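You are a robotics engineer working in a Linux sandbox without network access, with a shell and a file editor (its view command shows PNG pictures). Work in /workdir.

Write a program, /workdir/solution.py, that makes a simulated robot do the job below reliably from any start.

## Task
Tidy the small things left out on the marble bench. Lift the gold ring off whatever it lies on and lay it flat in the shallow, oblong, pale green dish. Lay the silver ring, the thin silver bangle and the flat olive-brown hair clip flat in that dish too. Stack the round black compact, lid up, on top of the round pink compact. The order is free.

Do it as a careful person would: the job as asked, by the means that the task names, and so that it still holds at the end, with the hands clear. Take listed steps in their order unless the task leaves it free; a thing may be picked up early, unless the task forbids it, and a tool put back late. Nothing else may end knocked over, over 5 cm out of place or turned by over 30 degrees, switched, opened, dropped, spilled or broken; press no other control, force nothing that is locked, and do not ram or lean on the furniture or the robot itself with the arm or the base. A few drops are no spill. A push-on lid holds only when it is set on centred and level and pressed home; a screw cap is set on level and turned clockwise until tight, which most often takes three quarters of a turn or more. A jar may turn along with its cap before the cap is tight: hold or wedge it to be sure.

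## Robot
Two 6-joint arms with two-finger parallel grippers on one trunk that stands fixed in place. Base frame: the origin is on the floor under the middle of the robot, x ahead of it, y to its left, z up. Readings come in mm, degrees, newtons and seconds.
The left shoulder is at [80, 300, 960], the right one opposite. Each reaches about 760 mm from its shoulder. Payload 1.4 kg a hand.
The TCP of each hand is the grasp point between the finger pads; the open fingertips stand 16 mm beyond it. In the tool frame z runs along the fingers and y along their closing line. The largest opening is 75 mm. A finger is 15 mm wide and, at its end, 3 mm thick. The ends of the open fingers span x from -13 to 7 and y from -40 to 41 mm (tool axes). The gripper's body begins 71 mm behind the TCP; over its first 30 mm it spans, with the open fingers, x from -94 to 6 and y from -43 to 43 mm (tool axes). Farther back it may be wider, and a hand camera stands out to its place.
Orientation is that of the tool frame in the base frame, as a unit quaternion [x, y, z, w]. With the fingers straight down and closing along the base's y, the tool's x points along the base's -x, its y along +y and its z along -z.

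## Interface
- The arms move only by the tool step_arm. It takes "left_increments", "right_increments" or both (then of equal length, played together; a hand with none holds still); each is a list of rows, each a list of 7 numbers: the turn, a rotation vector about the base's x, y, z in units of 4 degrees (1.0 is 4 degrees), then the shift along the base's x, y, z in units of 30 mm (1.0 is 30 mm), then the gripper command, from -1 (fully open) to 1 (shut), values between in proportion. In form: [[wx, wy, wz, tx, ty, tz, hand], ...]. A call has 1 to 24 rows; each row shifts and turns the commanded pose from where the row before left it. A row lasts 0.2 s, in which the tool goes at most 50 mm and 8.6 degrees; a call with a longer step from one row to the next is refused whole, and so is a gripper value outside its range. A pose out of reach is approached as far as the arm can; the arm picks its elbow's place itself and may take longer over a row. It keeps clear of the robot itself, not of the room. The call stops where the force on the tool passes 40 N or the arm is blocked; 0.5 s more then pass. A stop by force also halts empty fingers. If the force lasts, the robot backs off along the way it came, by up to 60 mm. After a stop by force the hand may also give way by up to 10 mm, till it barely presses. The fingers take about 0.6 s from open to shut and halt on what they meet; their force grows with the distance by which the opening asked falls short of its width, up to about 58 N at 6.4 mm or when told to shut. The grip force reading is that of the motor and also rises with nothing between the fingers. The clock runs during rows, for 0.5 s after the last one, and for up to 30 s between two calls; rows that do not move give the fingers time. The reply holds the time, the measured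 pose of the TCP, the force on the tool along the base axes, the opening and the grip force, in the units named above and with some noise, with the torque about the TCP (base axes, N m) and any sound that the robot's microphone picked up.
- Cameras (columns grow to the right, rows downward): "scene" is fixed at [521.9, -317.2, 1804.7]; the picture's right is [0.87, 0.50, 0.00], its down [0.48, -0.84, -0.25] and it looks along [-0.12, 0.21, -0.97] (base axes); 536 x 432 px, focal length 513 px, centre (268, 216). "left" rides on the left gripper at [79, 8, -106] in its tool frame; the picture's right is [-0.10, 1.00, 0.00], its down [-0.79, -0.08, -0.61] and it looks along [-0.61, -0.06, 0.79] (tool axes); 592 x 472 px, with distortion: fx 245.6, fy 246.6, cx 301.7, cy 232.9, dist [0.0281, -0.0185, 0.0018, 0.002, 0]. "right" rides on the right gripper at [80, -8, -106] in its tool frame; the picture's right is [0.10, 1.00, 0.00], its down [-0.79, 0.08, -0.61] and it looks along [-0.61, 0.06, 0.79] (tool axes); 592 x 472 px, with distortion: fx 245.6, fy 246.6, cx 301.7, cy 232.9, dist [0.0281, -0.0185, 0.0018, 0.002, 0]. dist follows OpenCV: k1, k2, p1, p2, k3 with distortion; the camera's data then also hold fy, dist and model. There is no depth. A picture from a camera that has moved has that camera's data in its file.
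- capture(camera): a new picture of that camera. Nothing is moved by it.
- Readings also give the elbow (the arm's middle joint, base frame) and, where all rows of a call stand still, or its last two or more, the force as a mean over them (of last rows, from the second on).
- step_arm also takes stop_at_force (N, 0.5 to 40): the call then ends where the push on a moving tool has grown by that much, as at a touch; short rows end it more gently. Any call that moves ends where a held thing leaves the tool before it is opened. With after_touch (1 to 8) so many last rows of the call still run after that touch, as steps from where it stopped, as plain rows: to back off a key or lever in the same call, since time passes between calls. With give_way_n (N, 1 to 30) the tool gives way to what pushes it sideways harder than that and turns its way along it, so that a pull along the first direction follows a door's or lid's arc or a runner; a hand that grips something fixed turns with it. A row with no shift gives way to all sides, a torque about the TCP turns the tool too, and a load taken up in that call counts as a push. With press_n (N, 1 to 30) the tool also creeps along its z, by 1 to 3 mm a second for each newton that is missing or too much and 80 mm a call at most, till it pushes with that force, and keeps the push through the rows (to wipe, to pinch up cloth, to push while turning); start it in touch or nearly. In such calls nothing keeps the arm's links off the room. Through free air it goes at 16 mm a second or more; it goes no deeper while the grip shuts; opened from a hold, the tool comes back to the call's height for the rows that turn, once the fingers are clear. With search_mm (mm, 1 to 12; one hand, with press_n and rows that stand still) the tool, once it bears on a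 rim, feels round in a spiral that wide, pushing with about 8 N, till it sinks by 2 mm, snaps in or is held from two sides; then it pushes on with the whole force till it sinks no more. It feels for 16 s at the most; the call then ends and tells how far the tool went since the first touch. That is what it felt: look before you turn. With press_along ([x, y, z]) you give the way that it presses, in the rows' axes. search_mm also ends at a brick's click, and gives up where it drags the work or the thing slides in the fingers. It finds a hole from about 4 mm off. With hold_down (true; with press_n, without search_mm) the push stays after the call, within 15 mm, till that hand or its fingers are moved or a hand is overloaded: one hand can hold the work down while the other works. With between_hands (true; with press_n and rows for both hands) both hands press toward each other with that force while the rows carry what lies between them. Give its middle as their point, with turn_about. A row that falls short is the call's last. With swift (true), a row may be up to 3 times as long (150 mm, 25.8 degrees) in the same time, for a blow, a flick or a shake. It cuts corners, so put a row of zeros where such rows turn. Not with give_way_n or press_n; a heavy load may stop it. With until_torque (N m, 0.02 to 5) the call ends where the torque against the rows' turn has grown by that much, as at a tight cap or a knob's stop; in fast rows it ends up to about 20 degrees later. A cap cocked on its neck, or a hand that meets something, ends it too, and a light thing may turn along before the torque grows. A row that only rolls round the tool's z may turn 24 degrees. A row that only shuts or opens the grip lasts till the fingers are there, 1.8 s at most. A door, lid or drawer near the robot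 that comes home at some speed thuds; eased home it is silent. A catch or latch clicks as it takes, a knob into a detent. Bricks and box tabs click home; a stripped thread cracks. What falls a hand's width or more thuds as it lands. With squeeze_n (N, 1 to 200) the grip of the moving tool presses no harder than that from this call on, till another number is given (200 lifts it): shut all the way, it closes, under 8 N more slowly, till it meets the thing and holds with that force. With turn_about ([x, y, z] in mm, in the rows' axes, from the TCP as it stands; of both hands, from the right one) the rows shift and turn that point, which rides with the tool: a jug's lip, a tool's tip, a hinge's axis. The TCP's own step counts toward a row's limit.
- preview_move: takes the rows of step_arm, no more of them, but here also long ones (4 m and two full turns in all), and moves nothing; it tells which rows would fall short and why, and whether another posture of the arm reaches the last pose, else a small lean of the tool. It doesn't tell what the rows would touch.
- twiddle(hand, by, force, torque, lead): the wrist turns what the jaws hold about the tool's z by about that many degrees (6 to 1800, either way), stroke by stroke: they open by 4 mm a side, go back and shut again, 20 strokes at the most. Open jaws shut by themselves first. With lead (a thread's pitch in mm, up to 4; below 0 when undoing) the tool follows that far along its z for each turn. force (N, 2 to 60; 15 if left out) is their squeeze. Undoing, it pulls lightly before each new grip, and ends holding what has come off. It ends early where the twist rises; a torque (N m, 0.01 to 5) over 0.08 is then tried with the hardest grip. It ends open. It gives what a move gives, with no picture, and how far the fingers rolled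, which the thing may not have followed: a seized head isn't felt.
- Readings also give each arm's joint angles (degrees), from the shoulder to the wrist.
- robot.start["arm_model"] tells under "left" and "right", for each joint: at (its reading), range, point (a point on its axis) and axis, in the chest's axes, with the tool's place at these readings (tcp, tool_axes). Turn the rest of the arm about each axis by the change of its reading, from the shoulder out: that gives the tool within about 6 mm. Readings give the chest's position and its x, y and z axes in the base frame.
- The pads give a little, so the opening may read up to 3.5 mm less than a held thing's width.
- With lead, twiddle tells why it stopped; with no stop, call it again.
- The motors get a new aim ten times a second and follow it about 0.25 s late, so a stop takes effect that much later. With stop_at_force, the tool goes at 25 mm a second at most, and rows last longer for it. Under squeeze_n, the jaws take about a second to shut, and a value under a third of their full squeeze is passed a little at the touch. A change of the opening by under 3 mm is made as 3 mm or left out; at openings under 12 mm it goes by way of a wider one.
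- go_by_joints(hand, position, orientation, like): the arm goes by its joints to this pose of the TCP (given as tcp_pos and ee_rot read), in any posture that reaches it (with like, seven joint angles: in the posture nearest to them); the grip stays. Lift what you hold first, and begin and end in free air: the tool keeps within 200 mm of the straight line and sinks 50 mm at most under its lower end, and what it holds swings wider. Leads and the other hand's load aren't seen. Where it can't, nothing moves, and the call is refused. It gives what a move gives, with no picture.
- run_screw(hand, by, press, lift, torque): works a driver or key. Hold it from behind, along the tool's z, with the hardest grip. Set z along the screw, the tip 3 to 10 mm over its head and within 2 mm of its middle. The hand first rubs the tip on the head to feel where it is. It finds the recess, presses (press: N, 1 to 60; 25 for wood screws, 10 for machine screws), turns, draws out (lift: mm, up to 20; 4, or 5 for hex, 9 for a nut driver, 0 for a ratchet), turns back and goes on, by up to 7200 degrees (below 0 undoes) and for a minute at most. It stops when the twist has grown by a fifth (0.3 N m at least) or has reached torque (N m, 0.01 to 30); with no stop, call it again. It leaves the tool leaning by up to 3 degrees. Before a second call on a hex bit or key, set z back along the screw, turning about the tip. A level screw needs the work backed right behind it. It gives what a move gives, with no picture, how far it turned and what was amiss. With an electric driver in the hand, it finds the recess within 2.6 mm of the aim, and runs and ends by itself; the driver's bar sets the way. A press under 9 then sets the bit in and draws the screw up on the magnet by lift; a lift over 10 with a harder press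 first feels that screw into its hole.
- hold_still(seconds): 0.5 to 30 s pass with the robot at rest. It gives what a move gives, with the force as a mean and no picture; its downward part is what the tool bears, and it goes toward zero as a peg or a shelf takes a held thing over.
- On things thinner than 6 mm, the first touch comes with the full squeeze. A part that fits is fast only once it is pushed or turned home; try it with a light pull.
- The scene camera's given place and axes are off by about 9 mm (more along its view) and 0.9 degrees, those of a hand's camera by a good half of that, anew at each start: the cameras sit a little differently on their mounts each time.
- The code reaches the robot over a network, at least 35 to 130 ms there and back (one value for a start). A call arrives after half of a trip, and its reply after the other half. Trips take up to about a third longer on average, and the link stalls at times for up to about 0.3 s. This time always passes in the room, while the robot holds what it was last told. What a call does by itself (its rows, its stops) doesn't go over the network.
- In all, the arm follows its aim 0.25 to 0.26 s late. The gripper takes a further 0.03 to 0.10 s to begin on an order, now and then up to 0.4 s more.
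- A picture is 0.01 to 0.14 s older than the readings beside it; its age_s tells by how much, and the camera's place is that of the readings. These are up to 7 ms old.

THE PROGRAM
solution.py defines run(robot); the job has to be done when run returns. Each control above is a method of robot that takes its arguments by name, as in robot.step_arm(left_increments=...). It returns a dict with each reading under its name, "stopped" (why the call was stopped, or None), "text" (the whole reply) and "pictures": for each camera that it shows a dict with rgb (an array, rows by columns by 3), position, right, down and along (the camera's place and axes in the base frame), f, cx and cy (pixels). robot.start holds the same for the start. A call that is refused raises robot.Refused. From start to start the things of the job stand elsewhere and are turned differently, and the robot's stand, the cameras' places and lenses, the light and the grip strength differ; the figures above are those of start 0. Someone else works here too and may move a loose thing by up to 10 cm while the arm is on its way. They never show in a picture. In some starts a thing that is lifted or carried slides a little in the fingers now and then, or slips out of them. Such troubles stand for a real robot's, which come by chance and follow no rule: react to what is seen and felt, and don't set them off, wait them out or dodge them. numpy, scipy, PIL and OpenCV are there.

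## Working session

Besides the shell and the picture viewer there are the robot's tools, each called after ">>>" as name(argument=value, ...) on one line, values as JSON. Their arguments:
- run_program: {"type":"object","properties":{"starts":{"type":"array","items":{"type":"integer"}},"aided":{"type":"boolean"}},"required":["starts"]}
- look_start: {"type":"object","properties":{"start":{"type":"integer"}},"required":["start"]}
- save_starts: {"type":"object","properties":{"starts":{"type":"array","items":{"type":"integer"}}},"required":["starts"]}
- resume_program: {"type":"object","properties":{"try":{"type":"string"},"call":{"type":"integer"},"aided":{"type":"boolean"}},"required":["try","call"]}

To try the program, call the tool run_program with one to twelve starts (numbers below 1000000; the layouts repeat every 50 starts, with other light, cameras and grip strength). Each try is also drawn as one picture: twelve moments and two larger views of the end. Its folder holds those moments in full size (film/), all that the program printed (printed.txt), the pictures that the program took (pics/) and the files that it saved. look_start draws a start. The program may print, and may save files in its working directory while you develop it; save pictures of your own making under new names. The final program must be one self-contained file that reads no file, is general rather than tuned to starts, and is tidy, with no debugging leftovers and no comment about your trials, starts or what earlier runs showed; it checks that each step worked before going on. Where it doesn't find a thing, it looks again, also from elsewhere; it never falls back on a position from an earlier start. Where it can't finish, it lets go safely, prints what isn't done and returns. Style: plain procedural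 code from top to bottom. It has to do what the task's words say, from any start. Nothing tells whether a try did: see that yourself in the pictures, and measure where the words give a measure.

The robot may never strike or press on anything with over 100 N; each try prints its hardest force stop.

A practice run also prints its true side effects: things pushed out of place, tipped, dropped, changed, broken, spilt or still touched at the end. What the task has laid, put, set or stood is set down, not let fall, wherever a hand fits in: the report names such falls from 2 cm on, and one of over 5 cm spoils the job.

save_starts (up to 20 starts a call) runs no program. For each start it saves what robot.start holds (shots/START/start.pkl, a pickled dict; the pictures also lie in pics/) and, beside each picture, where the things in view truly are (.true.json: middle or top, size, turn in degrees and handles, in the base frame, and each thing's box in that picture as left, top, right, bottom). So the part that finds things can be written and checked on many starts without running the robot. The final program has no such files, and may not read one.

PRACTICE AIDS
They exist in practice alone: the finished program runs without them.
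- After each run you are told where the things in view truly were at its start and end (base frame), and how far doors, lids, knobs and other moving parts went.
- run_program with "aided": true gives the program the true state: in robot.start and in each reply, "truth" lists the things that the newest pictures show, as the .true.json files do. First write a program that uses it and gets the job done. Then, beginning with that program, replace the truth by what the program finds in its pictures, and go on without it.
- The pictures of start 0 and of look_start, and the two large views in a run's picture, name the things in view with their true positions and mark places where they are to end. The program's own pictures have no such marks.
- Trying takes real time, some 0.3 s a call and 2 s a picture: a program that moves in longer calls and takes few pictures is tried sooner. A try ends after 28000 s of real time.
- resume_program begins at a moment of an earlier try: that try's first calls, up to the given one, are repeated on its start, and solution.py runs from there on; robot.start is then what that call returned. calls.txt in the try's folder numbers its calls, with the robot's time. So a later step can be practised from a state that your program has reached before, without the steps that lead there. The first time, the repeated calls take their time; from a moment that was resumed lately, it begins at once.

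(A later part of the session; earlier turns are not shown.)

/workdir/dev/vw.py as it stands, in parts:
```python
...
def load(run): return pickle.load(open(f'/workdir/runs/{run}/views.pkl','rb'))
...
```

>>> run_program(starts=[1,2,3,4,5,19], aided=true)

```text
start 1: the program ran to its end; ended at 1037 s after 666 calls; force stops 0; side effects: none; picture: runs/009_start1/film.png
truly, at the start (base frame, mm): gold ring middle [450.0, -20.0, 871.0], turned -90.0 degrees; jewellery dish top [565.0, -80.0, 854.0], turned -90.0 degrees; silver ring middle [497.0, -194.0, 853.0], turned -50.0 degrees; bangle middle [522.0, -302.0, 854.0], turned -133.0 degrees; hair clip middle [561.0, 102.0, 854.0], turned 117.0 degrees; powder compact middle [533.0, 221.0, 855.0], turned -145.0 degrees; powder compact middle [450.0, -20.0, 855.0], turned -90.0 degrees; compact lid middle [450.0, -20.0, 865.0], turned to -0.0 degrees (shut 0.0, open 115.0); compact lid middle [533.0, 221.0, 865.0], turned to -0.0 degrees (shut 0.0, open 115.0); hair clip jaw middle [560.0, 104.0, 857.0], turned to -0.0 degrees (shut 0.0, open 28.0); jewellery dish middle [565.0, -80.0, 858.0], turned -90.0 degrees
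truly, at the end (base frame, mm): gold ring middle [590.0, -55.0, 857.0], turned -71.0 degrees; jewellery dish top [565.0, -80.0, 854.0], turned -90.0 degrees; silver ring middle [565.0, -107.0, 857.0], turned -46.0 degrees; bangle middle [566.0, -105.0, 858.0], turned -83.0 degrees; hair clip middle [569.0, -30.0, 858.0], turned 178.0 degrees; powder compact middle [553.0, 178.0, 855.0], turned -142.0 degrees; powder compact middle [451.0, -18.0, 855.0], turned -90.0 degrees; Sunday lid middle [497.0, 546.0, 876.0], turned to -0.0 degrees (shut 0.0, open 120.0); Saturday lid middle [497.0, 581.0, 876.0], turned to -0.0 degrees (shut 0.0, open 120.0); Friday lid middle [497.0, 615.0, 876.0], turned to -0.0 degrees (shut 0.0, open 120.0); Thursday lid middle [497.0, 650.0, 876.0], turned to -0.0 degrees (shut 0.0, open 120.0); weekly pill organiser middle [500.0, 650.0, 862.0], turned -90.0 degrees
truly, parts that move: compact lid turns from 0 (shut) to 115 (open) degrees: -0 at the start, -0 to -0 on the way, -0 at the end; compact lid turns from 0 (shut) to 115 (open) degrees: -0 at the start, -0 to -0 on the way, -0 at the end; hair clip jaw turns from 0 (shut) to 28 (open) degrees: -0 at the start, -0 to -0 on the way, -0 at the end; compact lid turns from 0 (shut) to 115 (open) degrees: -0 at the start, -0 to -0 on the way, -0 at the end; Sunday lid turns from 0 (shut) to 120 (open) degrees: -0 at the start, -0 to -0 on the way, -0 at the end; Saturday lid turns from 0 (shut) to 120 (open) degrees: -0 at the start, -0 to -0 on the way, -0 at the end; Friday lid turns from 0 (shut) to 120 (open) degrees: -0 at the start, -0 to -0 on the way, -0 at the end; Thursday lid turns from 0 (shut) to 120 (open) degrees: -0 at the start, -0 to -0 on the way, -0 at the end
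Not done: black compact

start 2: the program ran to its end; ended at 754 s after 485 calls; force stops 0; side effects: none; picture: runs/009_start2/film.png
truly, at the start (base frame, mm): gold ring middle [400.0, 30.0, 871.0], turned -90.0 degrees; jewellery dish top [515.0, -30.0, 854.0], turned -90.0 degrees; silver ring middle [346.0, -151.0, 853.0], turned 40.0 degrees; bangle middle [444.0, -179.0, 854.0], turned 110.0 degrees; hair clip middle [406.0, 177.0, 854.0], turned 55.0 degrees; powder compact middle [504.0, 200.0, 855.0], turned 32.0 degrees; powder compact middle [400.0, 30.0, 855.0], turned -90.0 degrees; hair clip jaw middle [408.0, 179.0, 857.0], turned to -0.0 degrees (shut 0.0, open 28.0); compact lid middle [400.0, 30.0, 865.0], turned to -0.0 degrees (shut 0.0, open 115.0); compact lid middle [504.0, 200.0, 865.0], turned to -0.0 degrees (shut 0.0, open 115.0); jewellery dish middle [515.0, -30.0, 858.0], turned -90.0 degrees; mixing cup middle [650.0, 170.0, 885.0], turned -90.0 degrees; travel bottle cap middle [660.0, 280.0, 968.0], turned -80.0 degrees; travel bottle middle [660.0, 280.0, 911.0], turned -80.0 degrees
truly, at the end (base frame, mm): gold ring middle [518.0, -59.0, 857.0], turned -106.0 degrees; jewellery dish top [515.0, -30.0, 854.0], turned -90.0 degrees; silver ring middle [535.0, -8.0, 857.0], turned 66.0 degrees; bangle middle [513.0, -56.0, 858.0], turned 136.0 degrees; hair clip middle [523.0, 19.0, 858.0], turned 4.0 degrees; powder compact middle [441.0, 153.0, 855.0], turned 31.0 degrees; powder compact middle [402.0, 29.0, 855.0], turned -90.0 degrees; Sunday lid middle [447.0, 596.0, 876.0], turned to -0.0 degrees (shut 0.0, open 120.0); weekly pill organiser middle [450.0, 700.0, 862.0], turned -90.0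 degrees; compact lid middle [441.0, 153.0, 865.0], turned to -0.0 degrees (shut 0.0, open 115.0)
truly, parts that move: hair clip jaw turns from 0 (shut) to 28 (open) degrees: -0 at the start, -0 to -0 on the way, -0 at the end; compact lid turns from 0 (shut) to 115 (open) degrees: -0 at the start, -0 to -0 on the way, -0 at the end; compact lid turns from 0 (shut) to 115 (open) degrees: -0 at the start, -0 to -0 on the way, -0 at the end; Sunday lid turns from 0 (shut) to 120 (open) degrees: -0 at the start, -0 to -0 on the way, -0 at the end; Saturday lid turns from 0 (shut) to 120 (open) degrees: -0 at the start, -0 to -0 on the way, -0 at the end; compact lid turns from 0 (shut) to 115 (open) degrees: -0 at the start, -0 to -0 on the way, -0 at the end; hand wash bottle pump slides from 0 (shut) to 12 (open) mm: -0 at the start, -0 to -0 on the way, -0 at the end; Friday lid turns from 0 (shut) to 120 (open) degrees: -0 at the start, -0 to -0 on the way, -0 at the end
Not done: black compact

start 3: the program ran to its end; ended at 829 s after 510 calls; force stops 0; side effects: none; picture: runs/009_start3/film.png
truly, at the start (base frame, mm): jewellery dish top [565.0, -30.0, 854.0], turned -90.0 degrees; silver ring middle [465.0, -221.0, 853.0], turned -159.0 degrees; bangle middle [446.0, -138.0, 854.0], turned -149.0 degrees; hair clip middle [466.0, 253.0, 854.0], turned -127.0 degrees; powder compact middle [599.0, 190.0, 855.0], turned -119.0 degrees; powder compact middle [450.0, 30.0, 855.0], turned -90.0 degrees; compact lid middle [450.0, 30.0, 865.0], turned to -0.0 degrees (shut 0.0, open 115.0); hair clip jaw middle [464.0, 251.0, 857.0], turned to -0.0 degrees (shut 0.0, open 28.0); jewellery dish middle [565.0, -30.0, 858.0],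 turned -90.0 degrees; sponge middle [720.0, -260.0, 866.0]; compact lid middle [599.0, 190.0, 865.0], turned to -0.0 degrees (shut 0.0, open 115.0); face cloth middle [757.0, -442.0, 853.0], its own corners [[658.0, -338.0, 853.0], [652.0, -536.0, 853.0], [851.0, -542.0, 853.0], [857.0, -345.0, 853.0]], 100% lying open; dental drawer middle [567.0, -615.0, 697.0], slid to 0.0 (shut 0.0, open 336.0); rechargeable battery middle [822.0, -212.0, 875.0], turned 50.0 degrees; mixing cup middle [700.0, 170.0, 885.0], turned -90.0 degrees; travel bottle cap middle [710.0, 280.0, 968.0], turned -80.0 degrees
truly, at the end (base frame, mm): gold ring middle [586.0, -4.0, 857.0], turned -56.0 degrees; jewellery dish top [565.0, -30.0, 854.0], turned -90.0 degrees; silver ring middle [573.0, -55.0, 857.0], turned -146.0 degrees; bangle middle [567.0, -53.0, 858.0], turned -117.0 degrees; hair clip middle [566.0, 17.0, 858.0], turned 179.0 degrees; powder compact middle [475.0, 53.0, 873.0], turned -136.0 degrees; powder compact middle [450.0, 32.0, 855.0], turned -90.0 degrees
truly, parts that move: compact lid turns from 0 (shut) to 115 (open) degrees: -0 at the start, -0 to -0 on the way, -0 at the end; hair clip jaw turns from 0 (shut) to 28 (open) degrees: -0 at the start, -0 to -0 on the way, -0 at the end; compact lid turns from 0 (shut) to 115 (open) degrees: -0 at the start, -0 to -0 on the way, -0 at the end; dental drawer slides from 0 (shut) to 336 (open) mm: 0 at the start, 0 to 0 on the way, 0 at the end; compact lid turns from 0 (shut) to 115 (open) degrees: -0 at the start, -0 to -0 on the way, -0 at the end; Sunday lid turns from 0 (shut) to 120 (open) degrees: -0 at the start, -0 to -0 on the way, -0 at the end; Saturday lid turns from 0 (shut) to 120 (open)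 degrees: -0 at the start, -0 to -0 on the way, -0 at the end; hand wash bottle pump slides from 0 (shut) to 12 (open) mm: -0 at the start, -0 to -0 on the way, -0 at the end
Not done: black compact

start 4: the program ran to its end; ended at 968 s after 596 calls; force stops 0; side effects: none; picture: runs/009_start4/film.png
truly, at the start (base frame, mm): gold ring middle [550.0, 30.0, 871.0], turned -90.0 degrees; jewellery dish top [665.0, -30.0, 854.0], turned -90.0 degrees; silver ring middle [581.0, -123.0, 853.0], turned 44.0 degrees; bangle middle [531.0, -220.0, 854.0], turned 86.0 degrees; hair clip middle [519.0, 107.0, 854.0], turned 151.0 degrees; powder compact middle [657.0, 204.0, 855.0], turned 128.0 degrees; powder compact middle [550.0, 30.0, 855.0], turned -90.0 degrees; hair clip jaw middle [517.0, 108.0, 857.0], turned to -0.0 degrees (shut 0.0, open 28.0); compact lid middle [550.0, 30.0, 865.0], turned to -0.0 degrees (shut 0.0, open 115.0); compact lid middle [657.0, 204.0, 865.0], turned to -0.0 degrees (shut 0.0, open 115.0)
truly, at the end (base frame, mm): gold ring middle [645.0, 3.0, 857.0], turned -92.0 degrees; jewellery dish top [667.0, -30.0, 854.0], turned -91.0 degrees; silver ring middle [677.0, -45.0, 857.0], turned 55.0 degrees; bangle middle [670.0, -47.0, 858.0], turned 96.0 degrees; hair clip middle [691.0, 9.0, 865.0], turned 167.0 degrees; powder compact middle [651.0, 190.0, 855.0], turned 115.0 degrees; powder compact middle [550.0, 30.0, 855.0], turned -90.0 degrees
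truly, parts that move: hair clip jaw turns from 0 (shut) to 28 (open) degrees: -0 at the start, -0 to -0 on the way, -0 at the end; compact lid turns from 0 (shut) to 115 (open) degrees: -0 at the start, -0 to -0 on the way, -0 at the end; compact lid turns from 0 (shut) to 115 (open) degrees: -0 at the start, -0 to -0 on the way, -0 at the end; compact lid turns from 0 (shut) to 115 (open) degrees: -0 at the start, -0 to -0 on the way, -0 at the end; Sunday lid turns from 0 (shut) to 120 (open) degrees: -0 at the start, -0 to -0 on the way, -0 at the end; Saturday lid turns from 0 (shut) to 120 (open) degrees: -0 at the start, -0 to -0 on the way, -0 at the end; hand wash bottle pump slides from 0 (shut) to 12 (open) mm: -0 at the start, -0 to -0 on the way, -0 at the end; body care cupboard door turns from 0 (shut) to 95 (open) degrees: 0 at the start, 0 to 0 on the way, 0 at the end
Not done: hair clip, black compact

start 5: the program ran to its end; ended at 1054 s after 710 calls; force stops 0; side effects: none; picture: runs/009_start5/film.png
truly, at the start (base frame, mm): gold ring middle [450.0, 30.0, 871.0], turned -90.0 degrees; jewellery dish top [565.0, -30.0, 854.0], turned -90.0 degrees; silver ring middle [451.0, -58.0, 853.0], turned -93.0 degrees; bangle middle [523.0, -317.0, 854.0], turned -127.0 degrees; hair clip middle [553.0, 135.0, 854.0], turned 85.0 degrees; powder compact middle [441.0, 248.0, 855.0], turned -67.0 degrees; powder compact middle [450.0, 30.0, 855.0], turned -90.0 degrees; compact lid middle [450.0, 30.0, 865.0], turned to -0.0 degrees (shut 0.0, open 115.0); compact lid middle [441.0, 248.0, 865.0], turned to -0.0 degrees (shut 0.0, open 115.0); hair clip jaw middle [553.0, 138.0, 857.0], turned to -0.0 degrees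 (shut 0.0, open 28.0); jewellery dish middle [565.0, -30.0, 858.0], turned -90.0 degrees
truly, at the end (base frame, mm): gold ring middle [596.0, -10.0, 857.0], turned -74.0 degrees; jewellery dish top [569.0, -29.0, 854.0], turned -91.0 degrees; silver ring middle [572.0, -58.0, 857.0], turned -101.0 degrees; bangle middle [568.0, -54.0, 858.0], turned -86.0 degrees; hair clip middle [570.0, 12.0, 858.0], turned 19.0 degrees; powder compact middle [458.0, 241.0, 855.0], turned -68.0 degrees; powder compact middle [453.0, 30.0, 855.0], turned -91.0 degrees; compact lid middle [458.0, 241.0, 865.0], turned to -0.0 degrees (shut 0.0, open 115.0)
truly, parts that move: compact lid turns from 0 (shut) to 115 (open) degrees: -0 at the start, -0 to -0 on the way, -0 at the end; compact lid turns from 0 (shut) to 115 (open) degrees: -0 at the start, -0 to -0 on the way, -0 at the end; hair clip jaw turns from 0 (shut) to 28 (open) degrees: -0 at the start, -0 to -0 on the way, -0 at the end; Sunday lid turns from 0 (shut) to 120 (open) degrees: -0 at the start, -0 to -0 on the way, -0 at the end; compact lid turns from 0 (shut) to 115 (open) degrees: -0 at the start, -0 to -0 on the way, -0 at the end; hand wash bottle pump slides from 0 (shut) to 12 (open) mm: -0 at the start, -0 to -0 on the way, -0 at the end; Saturday lid turns from 0 (shut) to 120 (open) degrees: -0 at the start, -0 to -0 on the way, -0 at the end; Friday lid turns from 0 (shut) to 120 (open) degrees: -0 at the start, -0 to -0 on the way, -0 at the end
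Not done: black compact

start 19: the program ran to its end; ended at 526 s after 319 calls; force stops 17, the hardest at 40 N; side effects: none; picture: runs/009_start19/film.png
truly, at the start (base frame, mm): gold ring middle [550.0, 130.0, 871.0], turned -90.0 degrees; jewellery dish top [665.0, 70.0, 854.0], turned -90.0 degrees; silver ring middle [495.0, -27.0, 853.0], turned -131.0 degrees; bangle middle [536.0, -186.0, 854.0], turned 32.0 degrees; hair clip middle [650.0, 330.0, 854.0], turned 142.0 degrees; powder compact middle [541.0, 233.0, 855.0], turned 41.0 degrees; powder compact middle [550.0, 130.0, 855.0], turned -90.0 degrees; compact lid middle [541.0, 233.0, 865.0], turned to -0.0 degrees (shut 0.0, open 115.0); compact lid middle [550.0, 130.0, 865.0], turned to -0.0 degrees (shut 0.0, open 115.0); dental drawer middle [667.0, -515.0, 697.0], slid to 0.0 (shut 0.0, open 336.0); hair clip jaw middle [648.0, 332.0, 857.0], turned to -0.0 degrees (shut 0.0, open 28.0); jewellery dish middle [665.0, 70.0, 858.0], turned -90.0 degrees; sponge middle [820.0, -160.0, 866.0]
truly, at the end (base frame, mm): gold ring middle [653.0, 99.0, 857.0], turned -93.0 degrees; jewellery dish top [665.0, 70.0, 854.0], turned -90.0 degrees; silver ring middle [495.0, -27.0, 853.0], turned -131.0 degrees; bangle middle [665.0, 91.0, 858.0], turned 58.0 degrees; hair clip middle [674.0, 19.0, 858.0], turned 168.0 degrees; powder compact middle [541.0, 233.0, 855.0], turned 41.0 degrees; powder compact middle [553.0, 128.0, 855.0], turned -91.0 degrees; compact lid middle [541.0, 233.0, 865.0], turned to -0.0 degrees (shut 0.0, open 115.0)
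truly, parts that move: compact lid turns from 0 (shut) to 115 (open) degrees: -0 at the start, -0 to -0 on the way, -0 at the end; compact lid turns from 0 (shut) to 115 (open) degrees: -0 at the start, -0 to -0 on the way, -0 at the end; dental drawer slides from 0 (shut) to 336 (open) mm: 0 at the start, 0 to 0 on the way, 0 at the end; hair clip jaw turns from 0 (shut) to 28 (open) degrees: -0 at the start, -0 to -0 on the way, -0 at the end; compact lid turns from 0 (shut) to 115 (open) degrees: -0 at the start, -0 to -0 on the way, -0 at the end; electric toothbrush button slides from 0 (shut) to 2 (open) mm: -0 at the start, -0 to -0 on the way, -0 at the end; body care cupboard door turns from 0 (shut) to 95 (open) degrees: 0 at the start, 0 to 0 on the way, 0 at the end; compact lid turns from 0 (shut) to 115 (open) degrees: -0 at the start, -0 to -0 on the way, -0 at the end
Not done: silver ring, gold ring, black compact
```

```bash
cd /workdir; cat > dev/sum.sh <<'EOF'
#!/bin/bash
# short trace: dev/sum.sh RUN
grep -E 'PLAN|PICK|PUT|!!|SURVEY|None|tips (left|right)|Trace|Error' runs/$1/trace.txt | sed -E 's/^ *[0-9.]+ //; s/cpu [0-9.]+//; s/ +/ /g; s/\.[0-9]+//g' | cut -c1-110
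EOF
chmod +x dev/sum.sh; dev/sum.sh 009_start1 | head -60; grep -A14 -m1 'PICK black held' runs/009_start1/trace.txt | cut -c1-150
```

```text
c3 SURVEY done: [] missing [] 
c9 tips left [16 -3 3]
c16 tips right [4 2 19]
c16 PLAN bangle right cost 1 lean 22 w 66 pick 2 place [556 -90 854 53d] h 53 
c30 PICK bangle held 64 z 34
c45 PUT bangle True
c47 PLAN clip left cost 6 lean 40 w 12 pick 297 place [560 -12 854 -2d] h -2 
c63 PICK clip held 12 z 33
c81 PUT clip True
c83 PLAN silver right cost 2 lean 22 w 23 pick 16 place [559 -91 854 23d] h 23 
c99 PICK silver held 21 z 34
c119 PUT silver True
c121 PLAN gold right cost 2 lean 33 w 22 pick 38 place [577 -41 854 57d] h 57 
c135 PICK gold held 21 z 40
c150 PUT gold True
c152 PLAN black left cost 0 lean 22 w 70 pick -8 place [441 -5 868 -39d] h -39 
c169 PICK black held 68 z 32
c176 find pink v23 None near [441 -5 850 0d]
c188 find pink v25 None near [443 -3 850 0d]
c201 find pink v27 None near [443 -3 850 0d]
c213 find pink v29 None near [443 -3 850 0d]
c232 PUT black False
c235 find gold v31 None near [580 -38 854 0d]
c235 SURVEY done: ['bangle', 'clip', 'silver'] missing [] 
c235 PLAN gold right cost 11 lean 49 w 22 pick -42 place [574 -39 854 72d] h 72 
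c238 find gold v32 None near [676 -262 850 0d]
c238 PICK gold gone 35 z 69
c241 find gold v33 None ALL
c241 SURVEY done: ['bangle', 'clip', 'silver'] missing ['gold'] 
c241 PLAN black left cost 0 lean 22 w 70 pick -8 place [443 -3 868 -38d] h -38 
c256 PICK black held 67 z 36
c263 find pink v36 None near [443 -3 850 0d]
c275 find pink v38 None near [443 -2 850 0d]
c287 find pink v40 None near [443 -3 850 0d]
c300 find pink v42 None near [443 -3 850 0d]
c317 PUT black False
c320 find gold v44 None ALL
c320 SURVEY done: ['bangle', 'clip', 'silver'] missing ['gold'] 
c320 PLAN black left cost 0 lean 22 w 70 pick -8 place [443 -3 868 -38d] h -38 
c334 PICK black held 68 z 34
c336 !! stopped in row 7 (left hand): the held thing left the tool; the commanded pose is now the measured one
c336 PUT black False
c339 find gold v47 None ALL
c339 SURVEY done: ['bangle', 'clip', 'silver'] missing ['gold'] 
c339 PLAN black left cost 0 lean 22 w 70 pick -13 place [443 -3 868 -38d] h -38 
c352 PICK black held 67 z 32
c359 find pink v50 None near [443 -3 850 0d]
c372 find pink v52 None near [443 -3 850 0d]
c385 find pink v54 None near [443 -2 850 0d]
c398 find pink v56 None near [443 -2 850 0d]
c415 PUT black False
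c418 find gold v58 None ALL
c418 SURVEY done: ['bangle', 'clip', 'silver'] missing ['gold'] 
c418 PLAN black left cost 0 lean 22 w 70 pick -13 place [443 -2 868 -38d] h -38 
c431 PICK black held 67 z 34
c438 find pink v61 None near [443 -2 850 0d]
c451 find pink v63 None near [443 -2 850 0d]
c464 find pink v65 None near [443 -2 850 0d]
c477 find pink v67 None near [443 -3 850 0d]
c494 PUT black False
264.9 c169 PICK black held 68.90 z 32.90
264.9 c169       T[532, 221, 885] y-145 tilt2 T[451, -18, 855] y-90 tilt0
266.6 c170     steer z 41.2 miss fwd -0.5 side 0.3 up 0.7 F [-0.3, -0.5, -2.2]
268.6 c171     steer z 41.2 miss fwd -1.1 side -2.0 up -5.2 F [0.3, 0.5, -1.0]
270.6 c172     steer z 41.2 miss fwd -2.7 side 0.0 up -4.0 F [7.0, -2.0, 0.7]
272.5 c173     steer z 41.2 miss fwd 1.8 side -0.8 up -3.1 F [1.1, -0.9, -0.1]
274.6 c174     steer z 41.2 miss fwd -4.7 side -0.2 up -0.1 F [6.9, -4.5, 1.0]
274.6 c174   carry True w 68.60 T[454, -23, 891] y-173 tilt1 T[451, -18, 855] y-90 tilt0
275.6 c176 look 23 l fit 0.90 n 9 tips [442.3 -4.4 888.7] roll 0.3 scale -0.006 cpu 0.16
275.6 c176   find pink v23 None  near [441.8 -5.3 850.0 0d]
277.8 c177     steer z 40.0 miss fwd 2.2 side 4.0 up 7.5 F [6.8, -3.6, 0.6]
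279.4 c178     steer z 40.0 miss fwd 1.5 side 0.1 up 4.4 F [4.7, -3.2, -2.1]
281.4 c179     steer z 40.0 miss fwd -1.6 side -0.6 up -4.1 F [0.4, -0.8, -1.9]
283.3 c180     steer z 40.0 miss fwd 2.1 side 0.6 up -0.4 F [8.4, -3.3, -0.4]
285.3 c181     steer z 40.0 miss fwd 0.5 side -0.8 up -8.6 F [-10.5, 0.2, -2.2]
```

```bash
cd /workdir; python3 dev/vw.py 009_start1 v/a.png 23 31 009_start2:$(grep -m1 -oP 'find pink v\K\d+(?= None)' runs/009_start2/trace.txt) 009_start4:$(grep -m1 -oP 'find pink v\K\d+(?= None)' runs/009_start4/trace.txt) 009_start5:$(grep -m1 -oP 'find pink v\K\d+(?= None)' runs/009_start5/trace.txt) 009_start3:$(grep -m1 -oP 'find pink v\K\d+(?= None)' runs/009_start3/trace.txt) -c "(100,40,500,330)" -s 1.4; for n in 3 4 19; do echo == $n; dev/sum.sh 009_start$n | grep -v 'find pink\|find gold v.*ALL' | awk '!/black/ || /!!/' | head -42; done
```

```text
== 3
c4 SURVEY done: [] missing [] 
c10 tips left [3 1 10]
c17 tips right [11 -0 6]
c17 PLAN bangle right cost 2 lean 28 w 66 pick 20 place [567 -74 854 54d] h 54 
c31 PICK bangle held 64 z 34
c48 PUT bangle True
c50 PLAN clip left cost 6 lean 33 w 12 pick 413 place [561 2 854 -1d] h -1 
c66 PICK clip held 12 z 35
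c83 PUT clip True
c85 PLAN silver right cost 2 lean 28 w 23 pick 9 place [571 -75 854 24d] h 24 
c101 PICK silver held 22 z 35
c123 PUT silver True
c125 PLAN gold right cost 6 lean 43 w 22 pick 39 place [584 -26 854 73d] h 73 
c139 PICK gold held 21 z 39
c153 PUT gold True
c235 find gold v31 None near [586 -21 854 0d]
c235 SURVEY done: ['bangle', 'clip', 'silver'] missing [] 
c235 PLAN gold left cost 8 lean 40 w 22 pick -12 place [547 -26 854 -79d] h -79 
c238 find gold v32 None near [621 178 868 0d]
c238 PICK gold gone 35 z 87
c240 SURVEY done: ['bangle', 'clip', 'silver'] missing ['gold'] 
c316 SURVEY done: ['bangle', 'clip', 'silver'] missing [] 
c316 PLAN gold right cost 19 lean 49 w 22 pick -25 place [587 -23 854 73d] h 73 
c319 find gold v45 None near [690 -244 850 0d]
c319 PICK gold gone 35 z 71
c322 SURVEY done: ['bangle', 'clip', 'silver'] missing [] 
c322 PLAN gold left cost 10 lean 43 w 22 pick -12 place [548 -26 854 -79d] h -79 
c325 PICK gold moved 35 z 87
c325 PLAN gold left cost 10 lean 43 w 22 pick -13 place [548 -26 854 -79d] h -79 
c328 find gold v48 None near [613 170 868 0d]
c328 PICK gold gone 35 z 92
c330 SURVEY done: ['bangle', 'clip', 'silver'] missing ['gold'] 
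c407 SURVEY done: ['bangle', 'clip', 'silver'] missing ['gold'] 
c422 !! stopped in row 6 (left hand): the held thing left the tool; the commanded pose is now the measured one
c425 SURVEY done: ['bangle', 'clip', 'silver'] missing ['gold'] 
c474 !! stopped in row 6 (left hand): the held thing left the tool; the commanded pose is now the measured one
c477 SURVEY done: ['bangle', 'clip', 'silver'] missing ['pink', 'gold'] 
c490 find gold v76 None near [585 -21 854 0d]
c503 find gold v80 None near [585 -21 854 0d]
== 4
c3 SURVEY done: [] missing [] 
c9 tips left [10 -9 8]
c16 tips right [6 1 -2]
c16 PLAN bangle right cost 7 lean 46 w 66 pick 8 place [689 -64 854 20d] h 20 
c31 PICK bangle held 62 z 31
c55 PUT bangle True
c57 PLAN clip left cost 11 lean 49 w 12 pick 330 place [693 2 854 -10d] h -10 
c77 PICK clip held 12 z 33
c98 PUT clip True
c100 PLAN clip NONE
c103 SURVEY done: ['bangle'] missing [] 
c103 PLAN clip NONE
c104 SURVEY done: ['bangle'] missing [] 
c104 PLAN clip NONE
c105 SURVEY done: ['bangle'] missing [] 
c105 PLAN clip NONE
c106 SURVEY done: ['bangle'] missing [] 
c106 PLAN clip NONE
c107 SURVEY done: ['bangle'] missing [] 
c107 PLAN clip NONE
c108 SURVEY done: ['bangle'] missing [] 
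c108 PLAN silver right cost 6 lean 46 w 23 pick 17 place [700 -62 854 20d] h 20 
c114 find silver v20 None near [605 -137 850 0d]
c114 PICK silver gone 37 z 23
c117 SURVEY done: ['bangle'] missing [] 
c117 PLAN silver right cost 6 lean 46 w 23 pick 17 place [700 -62 854 20d] h 20 
c131 PICK silver held 21 z 29
c151 PUT silver True
c153 PLAN gold right cost 17 lean 46 w 22 pick 32 place [671 -14 854 10d] h 10 
c166 !! stopped in row 1 (right hand): the held thing left the tool; the commanded pose is now the measured on
c168 PICK gold missed 35 z 63
c171 SURVEY done: ['bangle', 'silver'] missing [] 
c171 PLAN gold right cost 12 lean 46 w 22 pick 17 place [671 -10 854 10d] h 10 
c185 PICK gold held 20 z 36
c204 PUT gold True
c279 SURVEY done: ['bangle', 'silver', 'gold'] missing [] 
c350 SURVEY done: ['bangle', 'silver', 'gold'] missing [] 
c422 SURVEY done: ['bangle', 'silver', 'gold'] missing [] 
c491 SURVEY done: ['bangle', 'silver', 'gold'] missing [] 
c559 !! None ["left hand out of reach, approached as far as the arm can: row 5 (row 5: the arm can't take that
c562 find gold v87 None near [671 -9 854 0d]
c562 SURVEY done: ['bangle', 'silver', 'gold'] missing [] 
== 19
c10 tips left [9 -0 15]
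c17 tips right [10 2 18]
c17 PLAN bangle right cost 44 lean 33 w 66 pick 13 place [522 32 850 36d] h 36 RELAY 
c31 PICK bangle held 65 z 32
c53 PUT bangle True
c55 PLAN bangle left cost 4 lean 40 w 66 pick -30 place [643 89 854 -20d] h -20 
c71 PICK bangle held 65 z 31
c88 PUT bangle True
c90 PLAN clip left cost 9 lean 46 w 12 pick 322 place [646 19 854 -11d] h -11 
c107 PICK clip held 12 z 29
c115 find dish v15 None near [648 67 850 91d]
c131 !! stopped in row 6 (left hand): the force on the tool passed its limit at 40 N (the readings are from af
c132 !! stopped in row 10 (left hand): the force on the tool passed its limit at 40 N (the readings are from a
c133 !! stopped in row 10 (left hand): the force on the tool passed its limit at 40 N (the readings are from a
c134 !! stopped in row 9 (left hand): the force on the tool passed its limit at 40 N (the readings are from af
c136 !! stopped in row 3 (left hand): the force on the tool passed its limit at 40 N (the readings are from af
c137 !! stopped in row 6 (left hand): the force on the tool passed its limit at 40 N (the readings are from af
c138 !! stopped in row 7 (left hand): the force on the tool passed its limit at 40 N (the readings are from af
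c146 !! stopped in row 11 (left hand): the force on the tool passed its limit at 40 N (the readings are from a
c147 PUT clip True
c149 PLAN silver NONE
c152 SURVEY done: ['bangle', 'clip'] missing [] 
c152 PLAN silver NONE
c153 PLAN silver NONE
c154 PLAN silver NONE
c155 PLAN silver NONE
c156 PLAN silver NONE
c157 PLAN silver NONE
c158 SURVEY done: ['bangle', 'clip'] missing [] 
c158 PLAN gold left cost 2 lean 40 w 22 pick -20 place [646 89 854 -20d] h -20 
c174 PICK gold held 20 z 52
c181 !! stopped in row 8 (left hand): the force on the tool passed its limit at 40 N (the readings are from af
c182 !! stopped in row 5 (left hand): the force on the tool passed its limit at 40 N (the readings are from af
c183 !! stopped in row 11 (left hand): the force on the tool passed its limit at 40 N (the readings are from a
c184 !! stopped in row 8 (left hand): the force on the tool passed its limit at 40 N (the readings are from af
c185 !! stopped in row 7 (left hand): the force on the tool passed its limit at 40 N (the readings are from af
c186 !! stopped in row 7 (left hand): the force on the tool passed its limit at 40 N (the readings are from af
c187 !! stopped in row 9 (left hand): the force on the tool passed its limit at 40 N (the readings are from af
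c190 !! stopped in row 1 (left hand): the force on the tool passed its limit at 40 N (the readings are from af
c191 !! stopped in row 11 (left hand): the force on the tool passed its limit at 40 N (the readings are from a
c192 PUT gold True
c200 find bangle v31 None near [645 90 854 0d]
```

View /workdir/v/a.png

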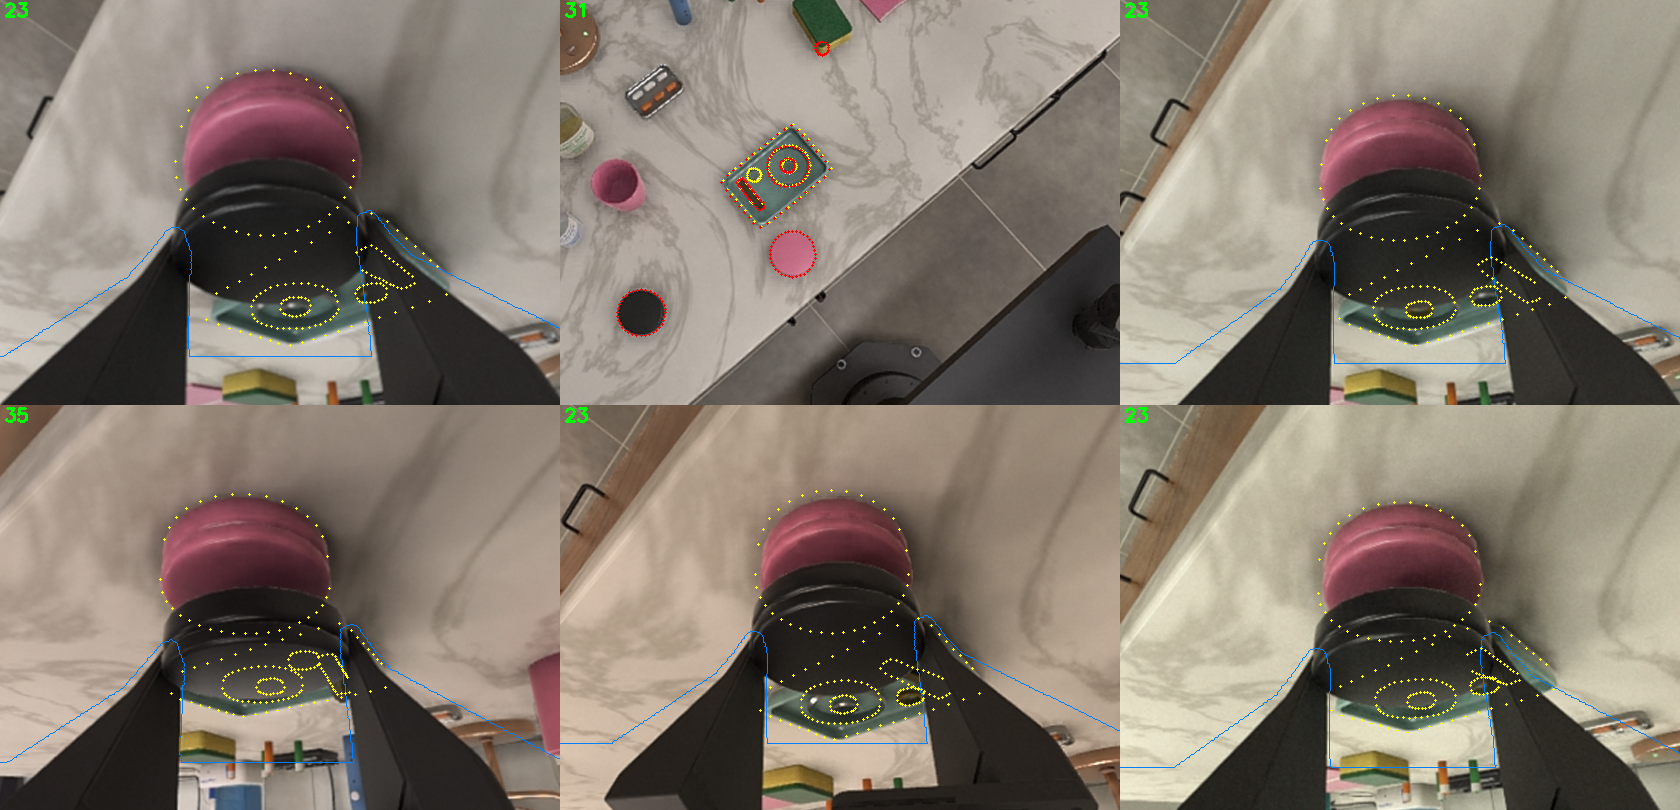

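```bash
cd /workdir; awk '/c107 PICK/,/c147 PUT/' runs/009_start19/trace.txt | cut -c1-125 | head -50; python3 dev/vw.py 009_start19 v/a.png 0 15 16 17 -n 4 -s 0.8
```

```text
168.8 c107 PICK clip held 12.00 z 29.18
168.8 c107       T[649, 331, 880] y142 tilt1
170.6 c108     steer z 38.2 miss fwd -1.1 side -1.2 up -4.4 F [-0.6, -0.3, -2.1]
172.6 c109     steer z 38.2 miss fwd 3.2 side -4.1 up 0.3 F [8.0, 1.6, 0.0]
174.6 c110     steer z 38.2 miss fwd 0.2 side -4.3 up -3.0 F [-5.7, 1.3, -0.7]
176.6 c111     steer z 38.2 miss fwd 0.8 side -4.4 up -7.8 F [-9.4, 3.4, -1.4]
178.7 c112     steer z 38.2 miss fwd -2.6 side -2.1 up -0.3 F [-7.9, 4.1, -1.8]
180.7 c113     steer z 38.2 miss fwd -5.8 side -2.1 up -8.9 F [-5.2, 3.0, -1.3]
180.7 c113   carry True w 12.20 T[659, 34, 859] y169 tilt2
181.8 c115 look 15 l fit 0.25 n 8 tips [646.7 22.8 890.7] roll 0.1 scale -0.008 cpu 0.15
181.8 c115   find dish v15 None  near [648.6 67.3 850.0 91d]
184.0 c116     steer z 40.0 miss fwd -0.3 side 7.4 up 15.0 F [15.3, -6.8, 1.1]
186.4 c117     steer z 40.0 miss fwd 0.4 side -0.2 up 1.1 F [0.7, 0.6, -1.3]
188.4 c118     steer z 40.0 miss fwd 0.3 side 3.6 up 0.8 F [4.2, -2.0, -0.4]
190.3 c119     steer z 40.0 miss fwd -0.5 side 3.9 up -2.6 F [7.3, -0.7, 0.4]
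192.3 c120     steer z 40.0 miss fwd -0.9 side 3.2 up -7.8 F [0.8, 0.1, -1.0]
194.3 c121     steer z 40.0 miss fwd -1.7 side 1.5 up -7.8 F [-7.0, -2.4, -0.9]
194.3 c121   carry True w 12.20 T[650, 327, 900] y142 tilt4
194.3 c122   find dish v16 [646.7 68.7 850.0 91d] (0.98,1.00) ALL
196.9 c123     steer z 38.2 miss fwd 4.0 side -5.0 up 13.4 F [3.5, 0.8, 0.0]
199.1 c124     steer z 38.2 miss fwd 0.9 side 2.1 up 6.1 F [2.3, 0.8, -2.9]
201.1 c125     steer z 38.2 miss fwd 0.1 side -5.0 up -6.2 F [-6.3, 1.4, -1.7]
203.1 c126     steer z 38.2 miss fwd 0.4 side -5.1 up -7.2 F [-9.5, 3.8, -0.3]
205.1 c127     steer z 38.2 miss fwd -3.4 side -2.5 up -2.0 F [-6.3, 3.1, -0.7]
207.3 c128     steer z 38.2 miss fwd -2.7 side -0.2 up -3.8 F [-13.4, 7.4, -1.5]
207.3 c128   carry True w 12.00 T[657, 32, 860] y168 tilt1
208.4 c130 look 17 l fit 0.96 n 9 tips [639.6 26.5 886.1] roll 0.1 scale -0.018 cpu 0.11
208.4 c130   find dish v17 [649.0 67.1 850.0 91d] (0.88,1.00) d [2.3 -1.6]
208.4 c131 !! stopped in row 6 (left hand): the force on the tool passed its limit at 40 N (the readings are from after the s
210.3 c131     steer z 30.2 miss fwd 7.1 side -6.5 up 18.9 F [13.2, -6.8, -0.1]
210.3 c132 !! stopped in row 10 (left hand): the force on the tool passed its limit at 40 N (the readings are from after the 
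213.1 c132     steer z 30.2 miss fwd 12.0 side -5.9 up 17.1 F [10.3, -5.5, -1.1]
213.1 c133 !! stopped in row 10 (left hand): the force on the tool passed its limit at 40 N (the readings are from after the 
215.5 c133     steer z 30.2 miss fwd 11.8 side -6.0 up 16.6 F [5.3, -2.2, -1.8]
215.5 c134 !! stopped in row 9 (left hand): the force on the tool passed its limit at 40 N (the readings are from after the s
217.9 c134     steer z 30.2 miss fwd 12.5 side -5.7 up 13.9 F [13.6, -6.0, 0.0]
220.3 c135     steer z 30.2 miss fwd 6.6 side -3.9 up -3.0 F [-22.2, 12.0, -6.4]
220.3 c136 !! stopped in row 3 (left hand): the force on the tool passed its limit at 40 N (the readings are from after the s
221.5 c136     steer z 30.2 miss fwd 9.8 side -4.4 up 11.5 F [14.5, -7.0, -0.3]
221.5 c137 !! stopped in row 6 (left hand): the force on the tool passed its limit at 40 N (the readings are from after the s
223.2 c137     steer z 23.2 miss fwd 10.6 side -5.4 up 11.9 F [-13.8, 7.4, -4.8]
223.2 c138 !! stopped in row 7 (left hand): the force on the tool passed its limit at 40 N (the readings are from after the s
225.1 c138     steer z 16.2 miss fwd 3.3 side -2.9 up 2.8 F [9.2, -4.4, 0.4]
226.9 c139     steer z 9.2 miss fwd -1.4 side -1.3 up -10.0 F [9.7, -4.1, 0.7]
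232.4 c144   touch 0.03 miss fwd -2.2 side -0.9 [-15.4, 7.9, -2.0]
233.4 c145   opening 21.20 -> 21.10 0.00
233.4 c146 !! stopped in row 11 (left hand): the force on the tool passed its limit at 40 N (the readings are from after the 
238.1 c147 PUT clip True
```

View /workdir/runs/009_start19/film.png

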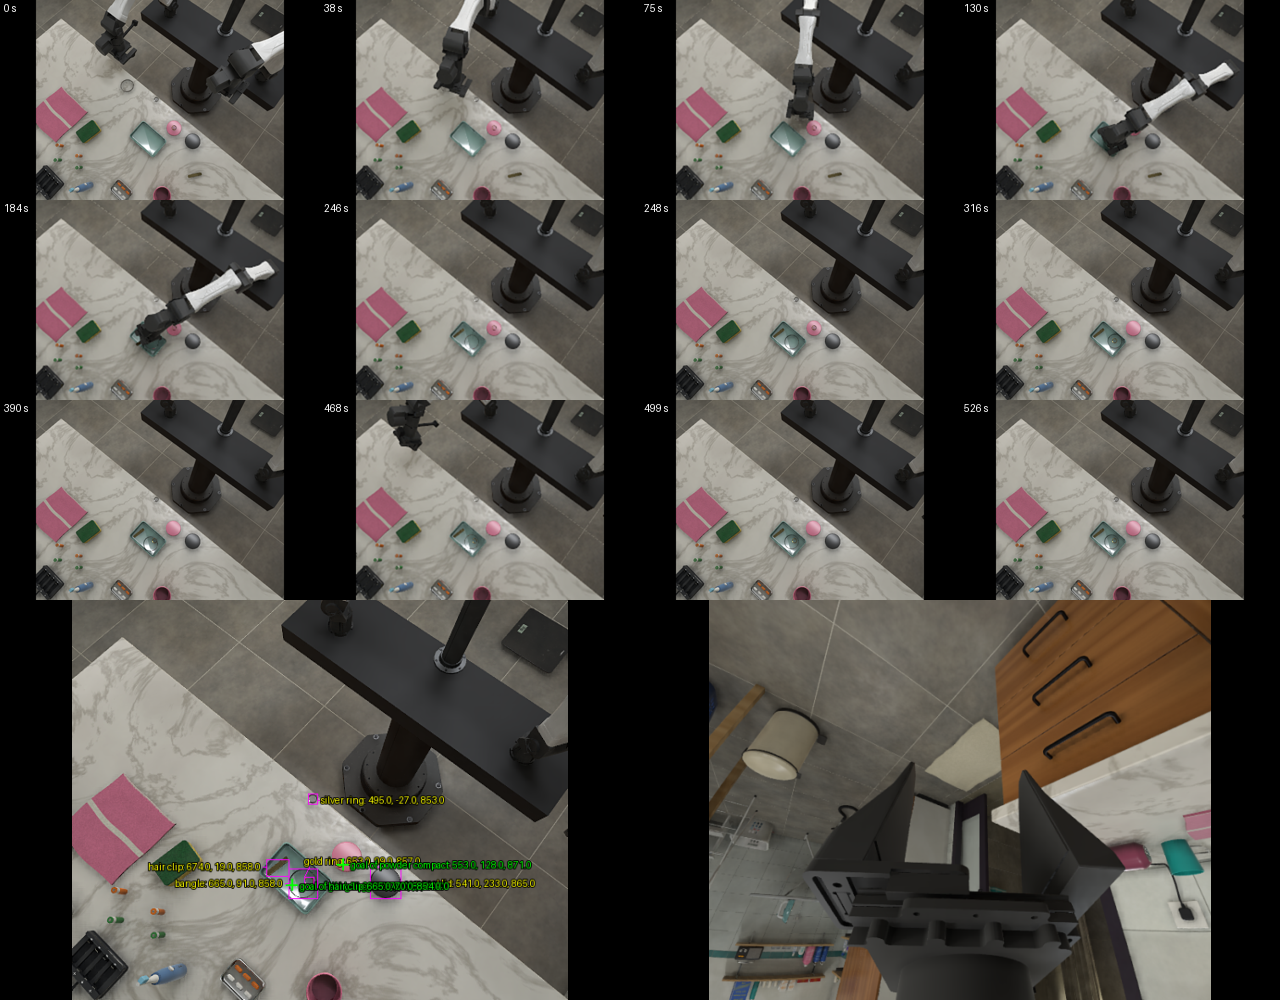

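```bash
cd /workdir; cat > dev/q.py <<'EOF'
from lib import *
D=load('009_start19'); C=D['calls']
for i in [*range(109,116),*range(125,141)]:
    n,k,r,T=C[i]
    if n=='capture': continue
    t=[t for t in T if t['name']=='hair clip']
    print(i+1,n[:4],len(k.get('left_increments',[])),r['left_tcp_pos'],np.array(r['left_joint angles'])[[0,1,3,4,5]],r['left_force'],t and (t[0]['centre'],t[0]['tilt']))
print(C[130][2]['text'][:600])
EOF
python3 dev/q.py
```

```text
110 step 7 [653.0, 213.4, 923.0] [ 5.  42.9 70.3 18.2 73.8] [-5.7, 1.3, -0.7] ([661.0, 213.0, 894.0], 1)
111 step 7 [656.2, 148.2, 929.4] [12.9 44.7 66.9 17.2 83. ] [-9.4, 3.4, -1.4] ([666.0, 151.0, 900.0], 0)
112 step 7 [662.3, 79.8, 922.4] [20.6 51.9 55.7 20.5 92.5] [-7.9, 4.1, -1.8] ([672.0, 86.0, 892.0], 0)
113 step 7 [668.8, 14.1, 932.0] [ 27.2  65.7  28.2  33.7 101.2] [-5.2, 3.0, -1.3] ([659.0, 34.0, 859.0], 2)
114 hold 0 [664.8, 16.2, 925.1] [ 27.2  65.9  28.4  34.9 101.1] [-12.9, 7.6, -2.4] ([659.0, 34.0, 871.0], 2)
116 step 7 [659.3, 73.1, 908.5] [21.4 53.2 56.  20.1 93.4] [15.3, -6.8, 1.1] ([691.0, 68.0, 933.0], 11)
126 step 7 [656.8, 147.6, 928.7] [13.1 45.2 65.9 18.1 83.5] [-9.5, 3.8, -0.3] ([666.0, 151.0, 899.0], 3)
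127 step 7 [662.2, 80.2, 924.2] [20.6 51.7 55.8 20.6 92.7] [-6.3, 3.1, -0.7] ([672.0, 87.0, 893.0], 4)
128 step 7 [664.3, 14.0, 926.6] [ 27.4  64.8  30.5  33.3 101.1] [-13.4, 7.4, -1.5] ([657.0, 32.0, 860.0], 1)
129 hold 0 [662.6, 14.4, 922.0] [ 27.4  65.2  30.3  33.9 101.1] [-11.0, 6.5, -2.6] ([665.0, 28.0, 888.0], 4)
131 step 6 [662.4, 15.7, 896.4] [ 27.3  68.6  28.   35.1 101.1] [13.2, -6.8, -0.1] ([659.0, 31.0, 859.0], 1)
132 step 10 [657.5, 16.0, 897.9] [ 27.5  67.9  28.5  36.2 101.2] [10.3, -5.5, -1.1] ([655.0, 32.0, 862.0], 1)
133 step 10 [657.7, 16.0, 898.4] [ 27.5  67.7  28.8  36.  101.2] [5.3, -2.2, -1.8] ([654.0, 32.0, 860.0], 1)
134 step 10 [657.0, 15.9, 901.1] [ 27.5  68.1  27.4  37.2 101.2] [13.6, -6.0, 0.0] ([657.0, 30.0, 875.0], 2)
135 step 9 [661.3, 13.5, 918.9] [ 27.6  66.2  28.7  35.2 101.3] [-22.2, 12.0, -6.4] ([660.0, 28.0, 883.0], 4)
136 step 3 [659.0, 14.3, 903.8] [ 27.6  67.2  29.1  35.4 101.3] [14.5, -7.0, -0.3] ([662.0, 27.0, 882.0], 4)
137 step 6 [658.8, 15.2, 896.2] [ 27.5  68.1  28.7  35.7 101.2] [-13.8, 7.4, -4.8] ([655.0, 31.0, 859.0], 1)
138 step 7 [665.0, 11.5, 898.9] [ 27.6  68.5  28.3  33.6 101.3] [9.2, -4.4, 0.4] ([661.0, 27.0, 859.0], 1)
139 step 5 [668.9, 9.3, 905.3] [ 27.5  68.7  27.5  32.9 101.3] [9.7, -4.1, 0.7] ([670.0, 23.0, 877.0], 4)
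140 step 3 [669.2, 8.2, 898.4] [ 27.6  68.9  28.6  31.7 101.3] [-3.4, 2.6, 0.0] ([669.0, 23.0, 864.0], 3)
141 step 3 [671.5, 7.2, 893.4] [ 27.6  69.1  29.7  29.8 101.3] [13.0, -6.6, 2.1] ([674.0, 21.0, 859.0], 1)
t: 210.3
left_tcp_pos: [662.4, 15.7, 896.4]
left_ee_rot: [0.089, 0.905, -0.05, 0.413]
left_force: [13.2, -6.8, -0.1]
left_torque: [0.08, 0.09, 0.0]
left_gripper_width: 12.2
left_gripper_force: 17.0
left_joint angles: [27.3, 68.6, 0.0, 28.0, 35.1, 101.1, 11.0]
left_elbow: [295.9, 178.1, 1056.0]
right_tcp_pos: [184.2, -494.9, 999.8]
right_ee_rot: [0.475, 0.862, -0.086, 0.154]
right_force: [0.6, 1.5, -0.1]
right_torque: [-0.03, -0.02, -0.04]
right_gripper_width: 74.2
right_gripper_force: 0.0
right_joint angles: [-57.4, -18.0, 0.0, 115.1, 62.7, 90.3, 0.3]
right_elbow: [27.0, -247.9, 1211.0]
left j
```

View /workdir/v/a.png

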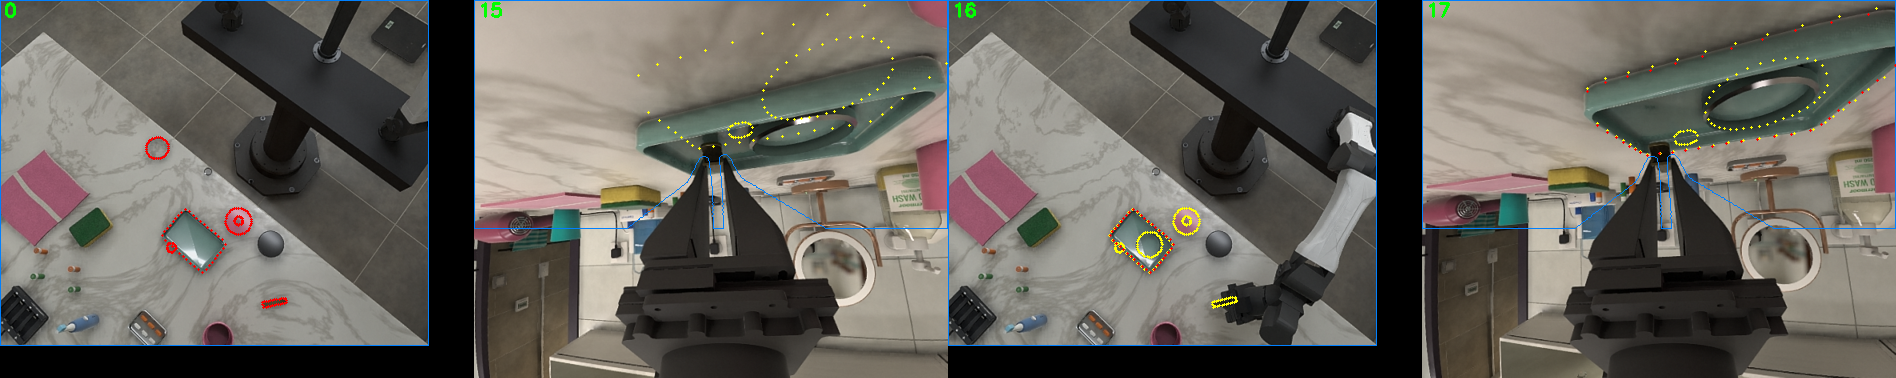

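```bash
cd /workdir; python3 - <<'EOF'
import sys; sys.path.insert(0,'dev')
from lib import *
D=load('009_start19'); C=D['calls']
rows=C[112][1]['left_increments']; back=C[115][1]['left_increments']
print(np.round(rows,2))
open('solution.py','w').write(f'''
import numpy as np
ROWS={rows}
def run(robot):
    def clip(r): 
        t=[t for t in r.get('truth',[]) if t['name']=='hair clip']; return int(t[0]['centre'][2]) if t else None
    def watch(n):
        out=[]
        for i in range(n):
            r=robot.capture(camera='left'); out.append('%s/%.0f'%(clip(r),r['pictures']['left']['position'][2]))
        r=robot.hold_still(seconds=0.5); print(' '.join(out),r['t'],r['left_joint angles'],clip(r),r['left_tcp_pos'][2])
    g=ROWS[0][6]
    robot.step_arm(left_increments=[[0,0,0,-.08,.05,.25,g]]*6+[[0]*6+[g]]*6)
    watch(1)
    r=robot.step_arm(left_increments=ROWS); print(r['t'],r['left_joint angles'],clip(r),r['left_tcp_pos'][2])
    watch(24)
    r=robot.step_arm(left_increments=[[-v for v in row[:6]]+[g] for row in ROWS]); print(r['t'],r['left_joint angles'],clip(r),r['left_tcp_pos'][2])
    watch(24)
''')
EOF
```

```text
[[-0.02  0.01  0.09  0.   -0.14 -0.    1.  ]
 [-0.03  0.02  0.17  0.01 -0.29 -0.    1.  ]
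 [-0.05  0.02  0.26  0.01 -0.43 -0.    1.  ]
 [-0.05  0.02  0.26  0.01 -0.43 -0.    1.  ]
 [-0.05  0.02  0.26  0.01 -0.43 -0.    1.  ]
 [-0.03  0.02  0.17  0.01 -0.29 -0.    1.  ]
 [-0.02  0.01  0.09  0.   -0.14 -0.    1.  ]]
```

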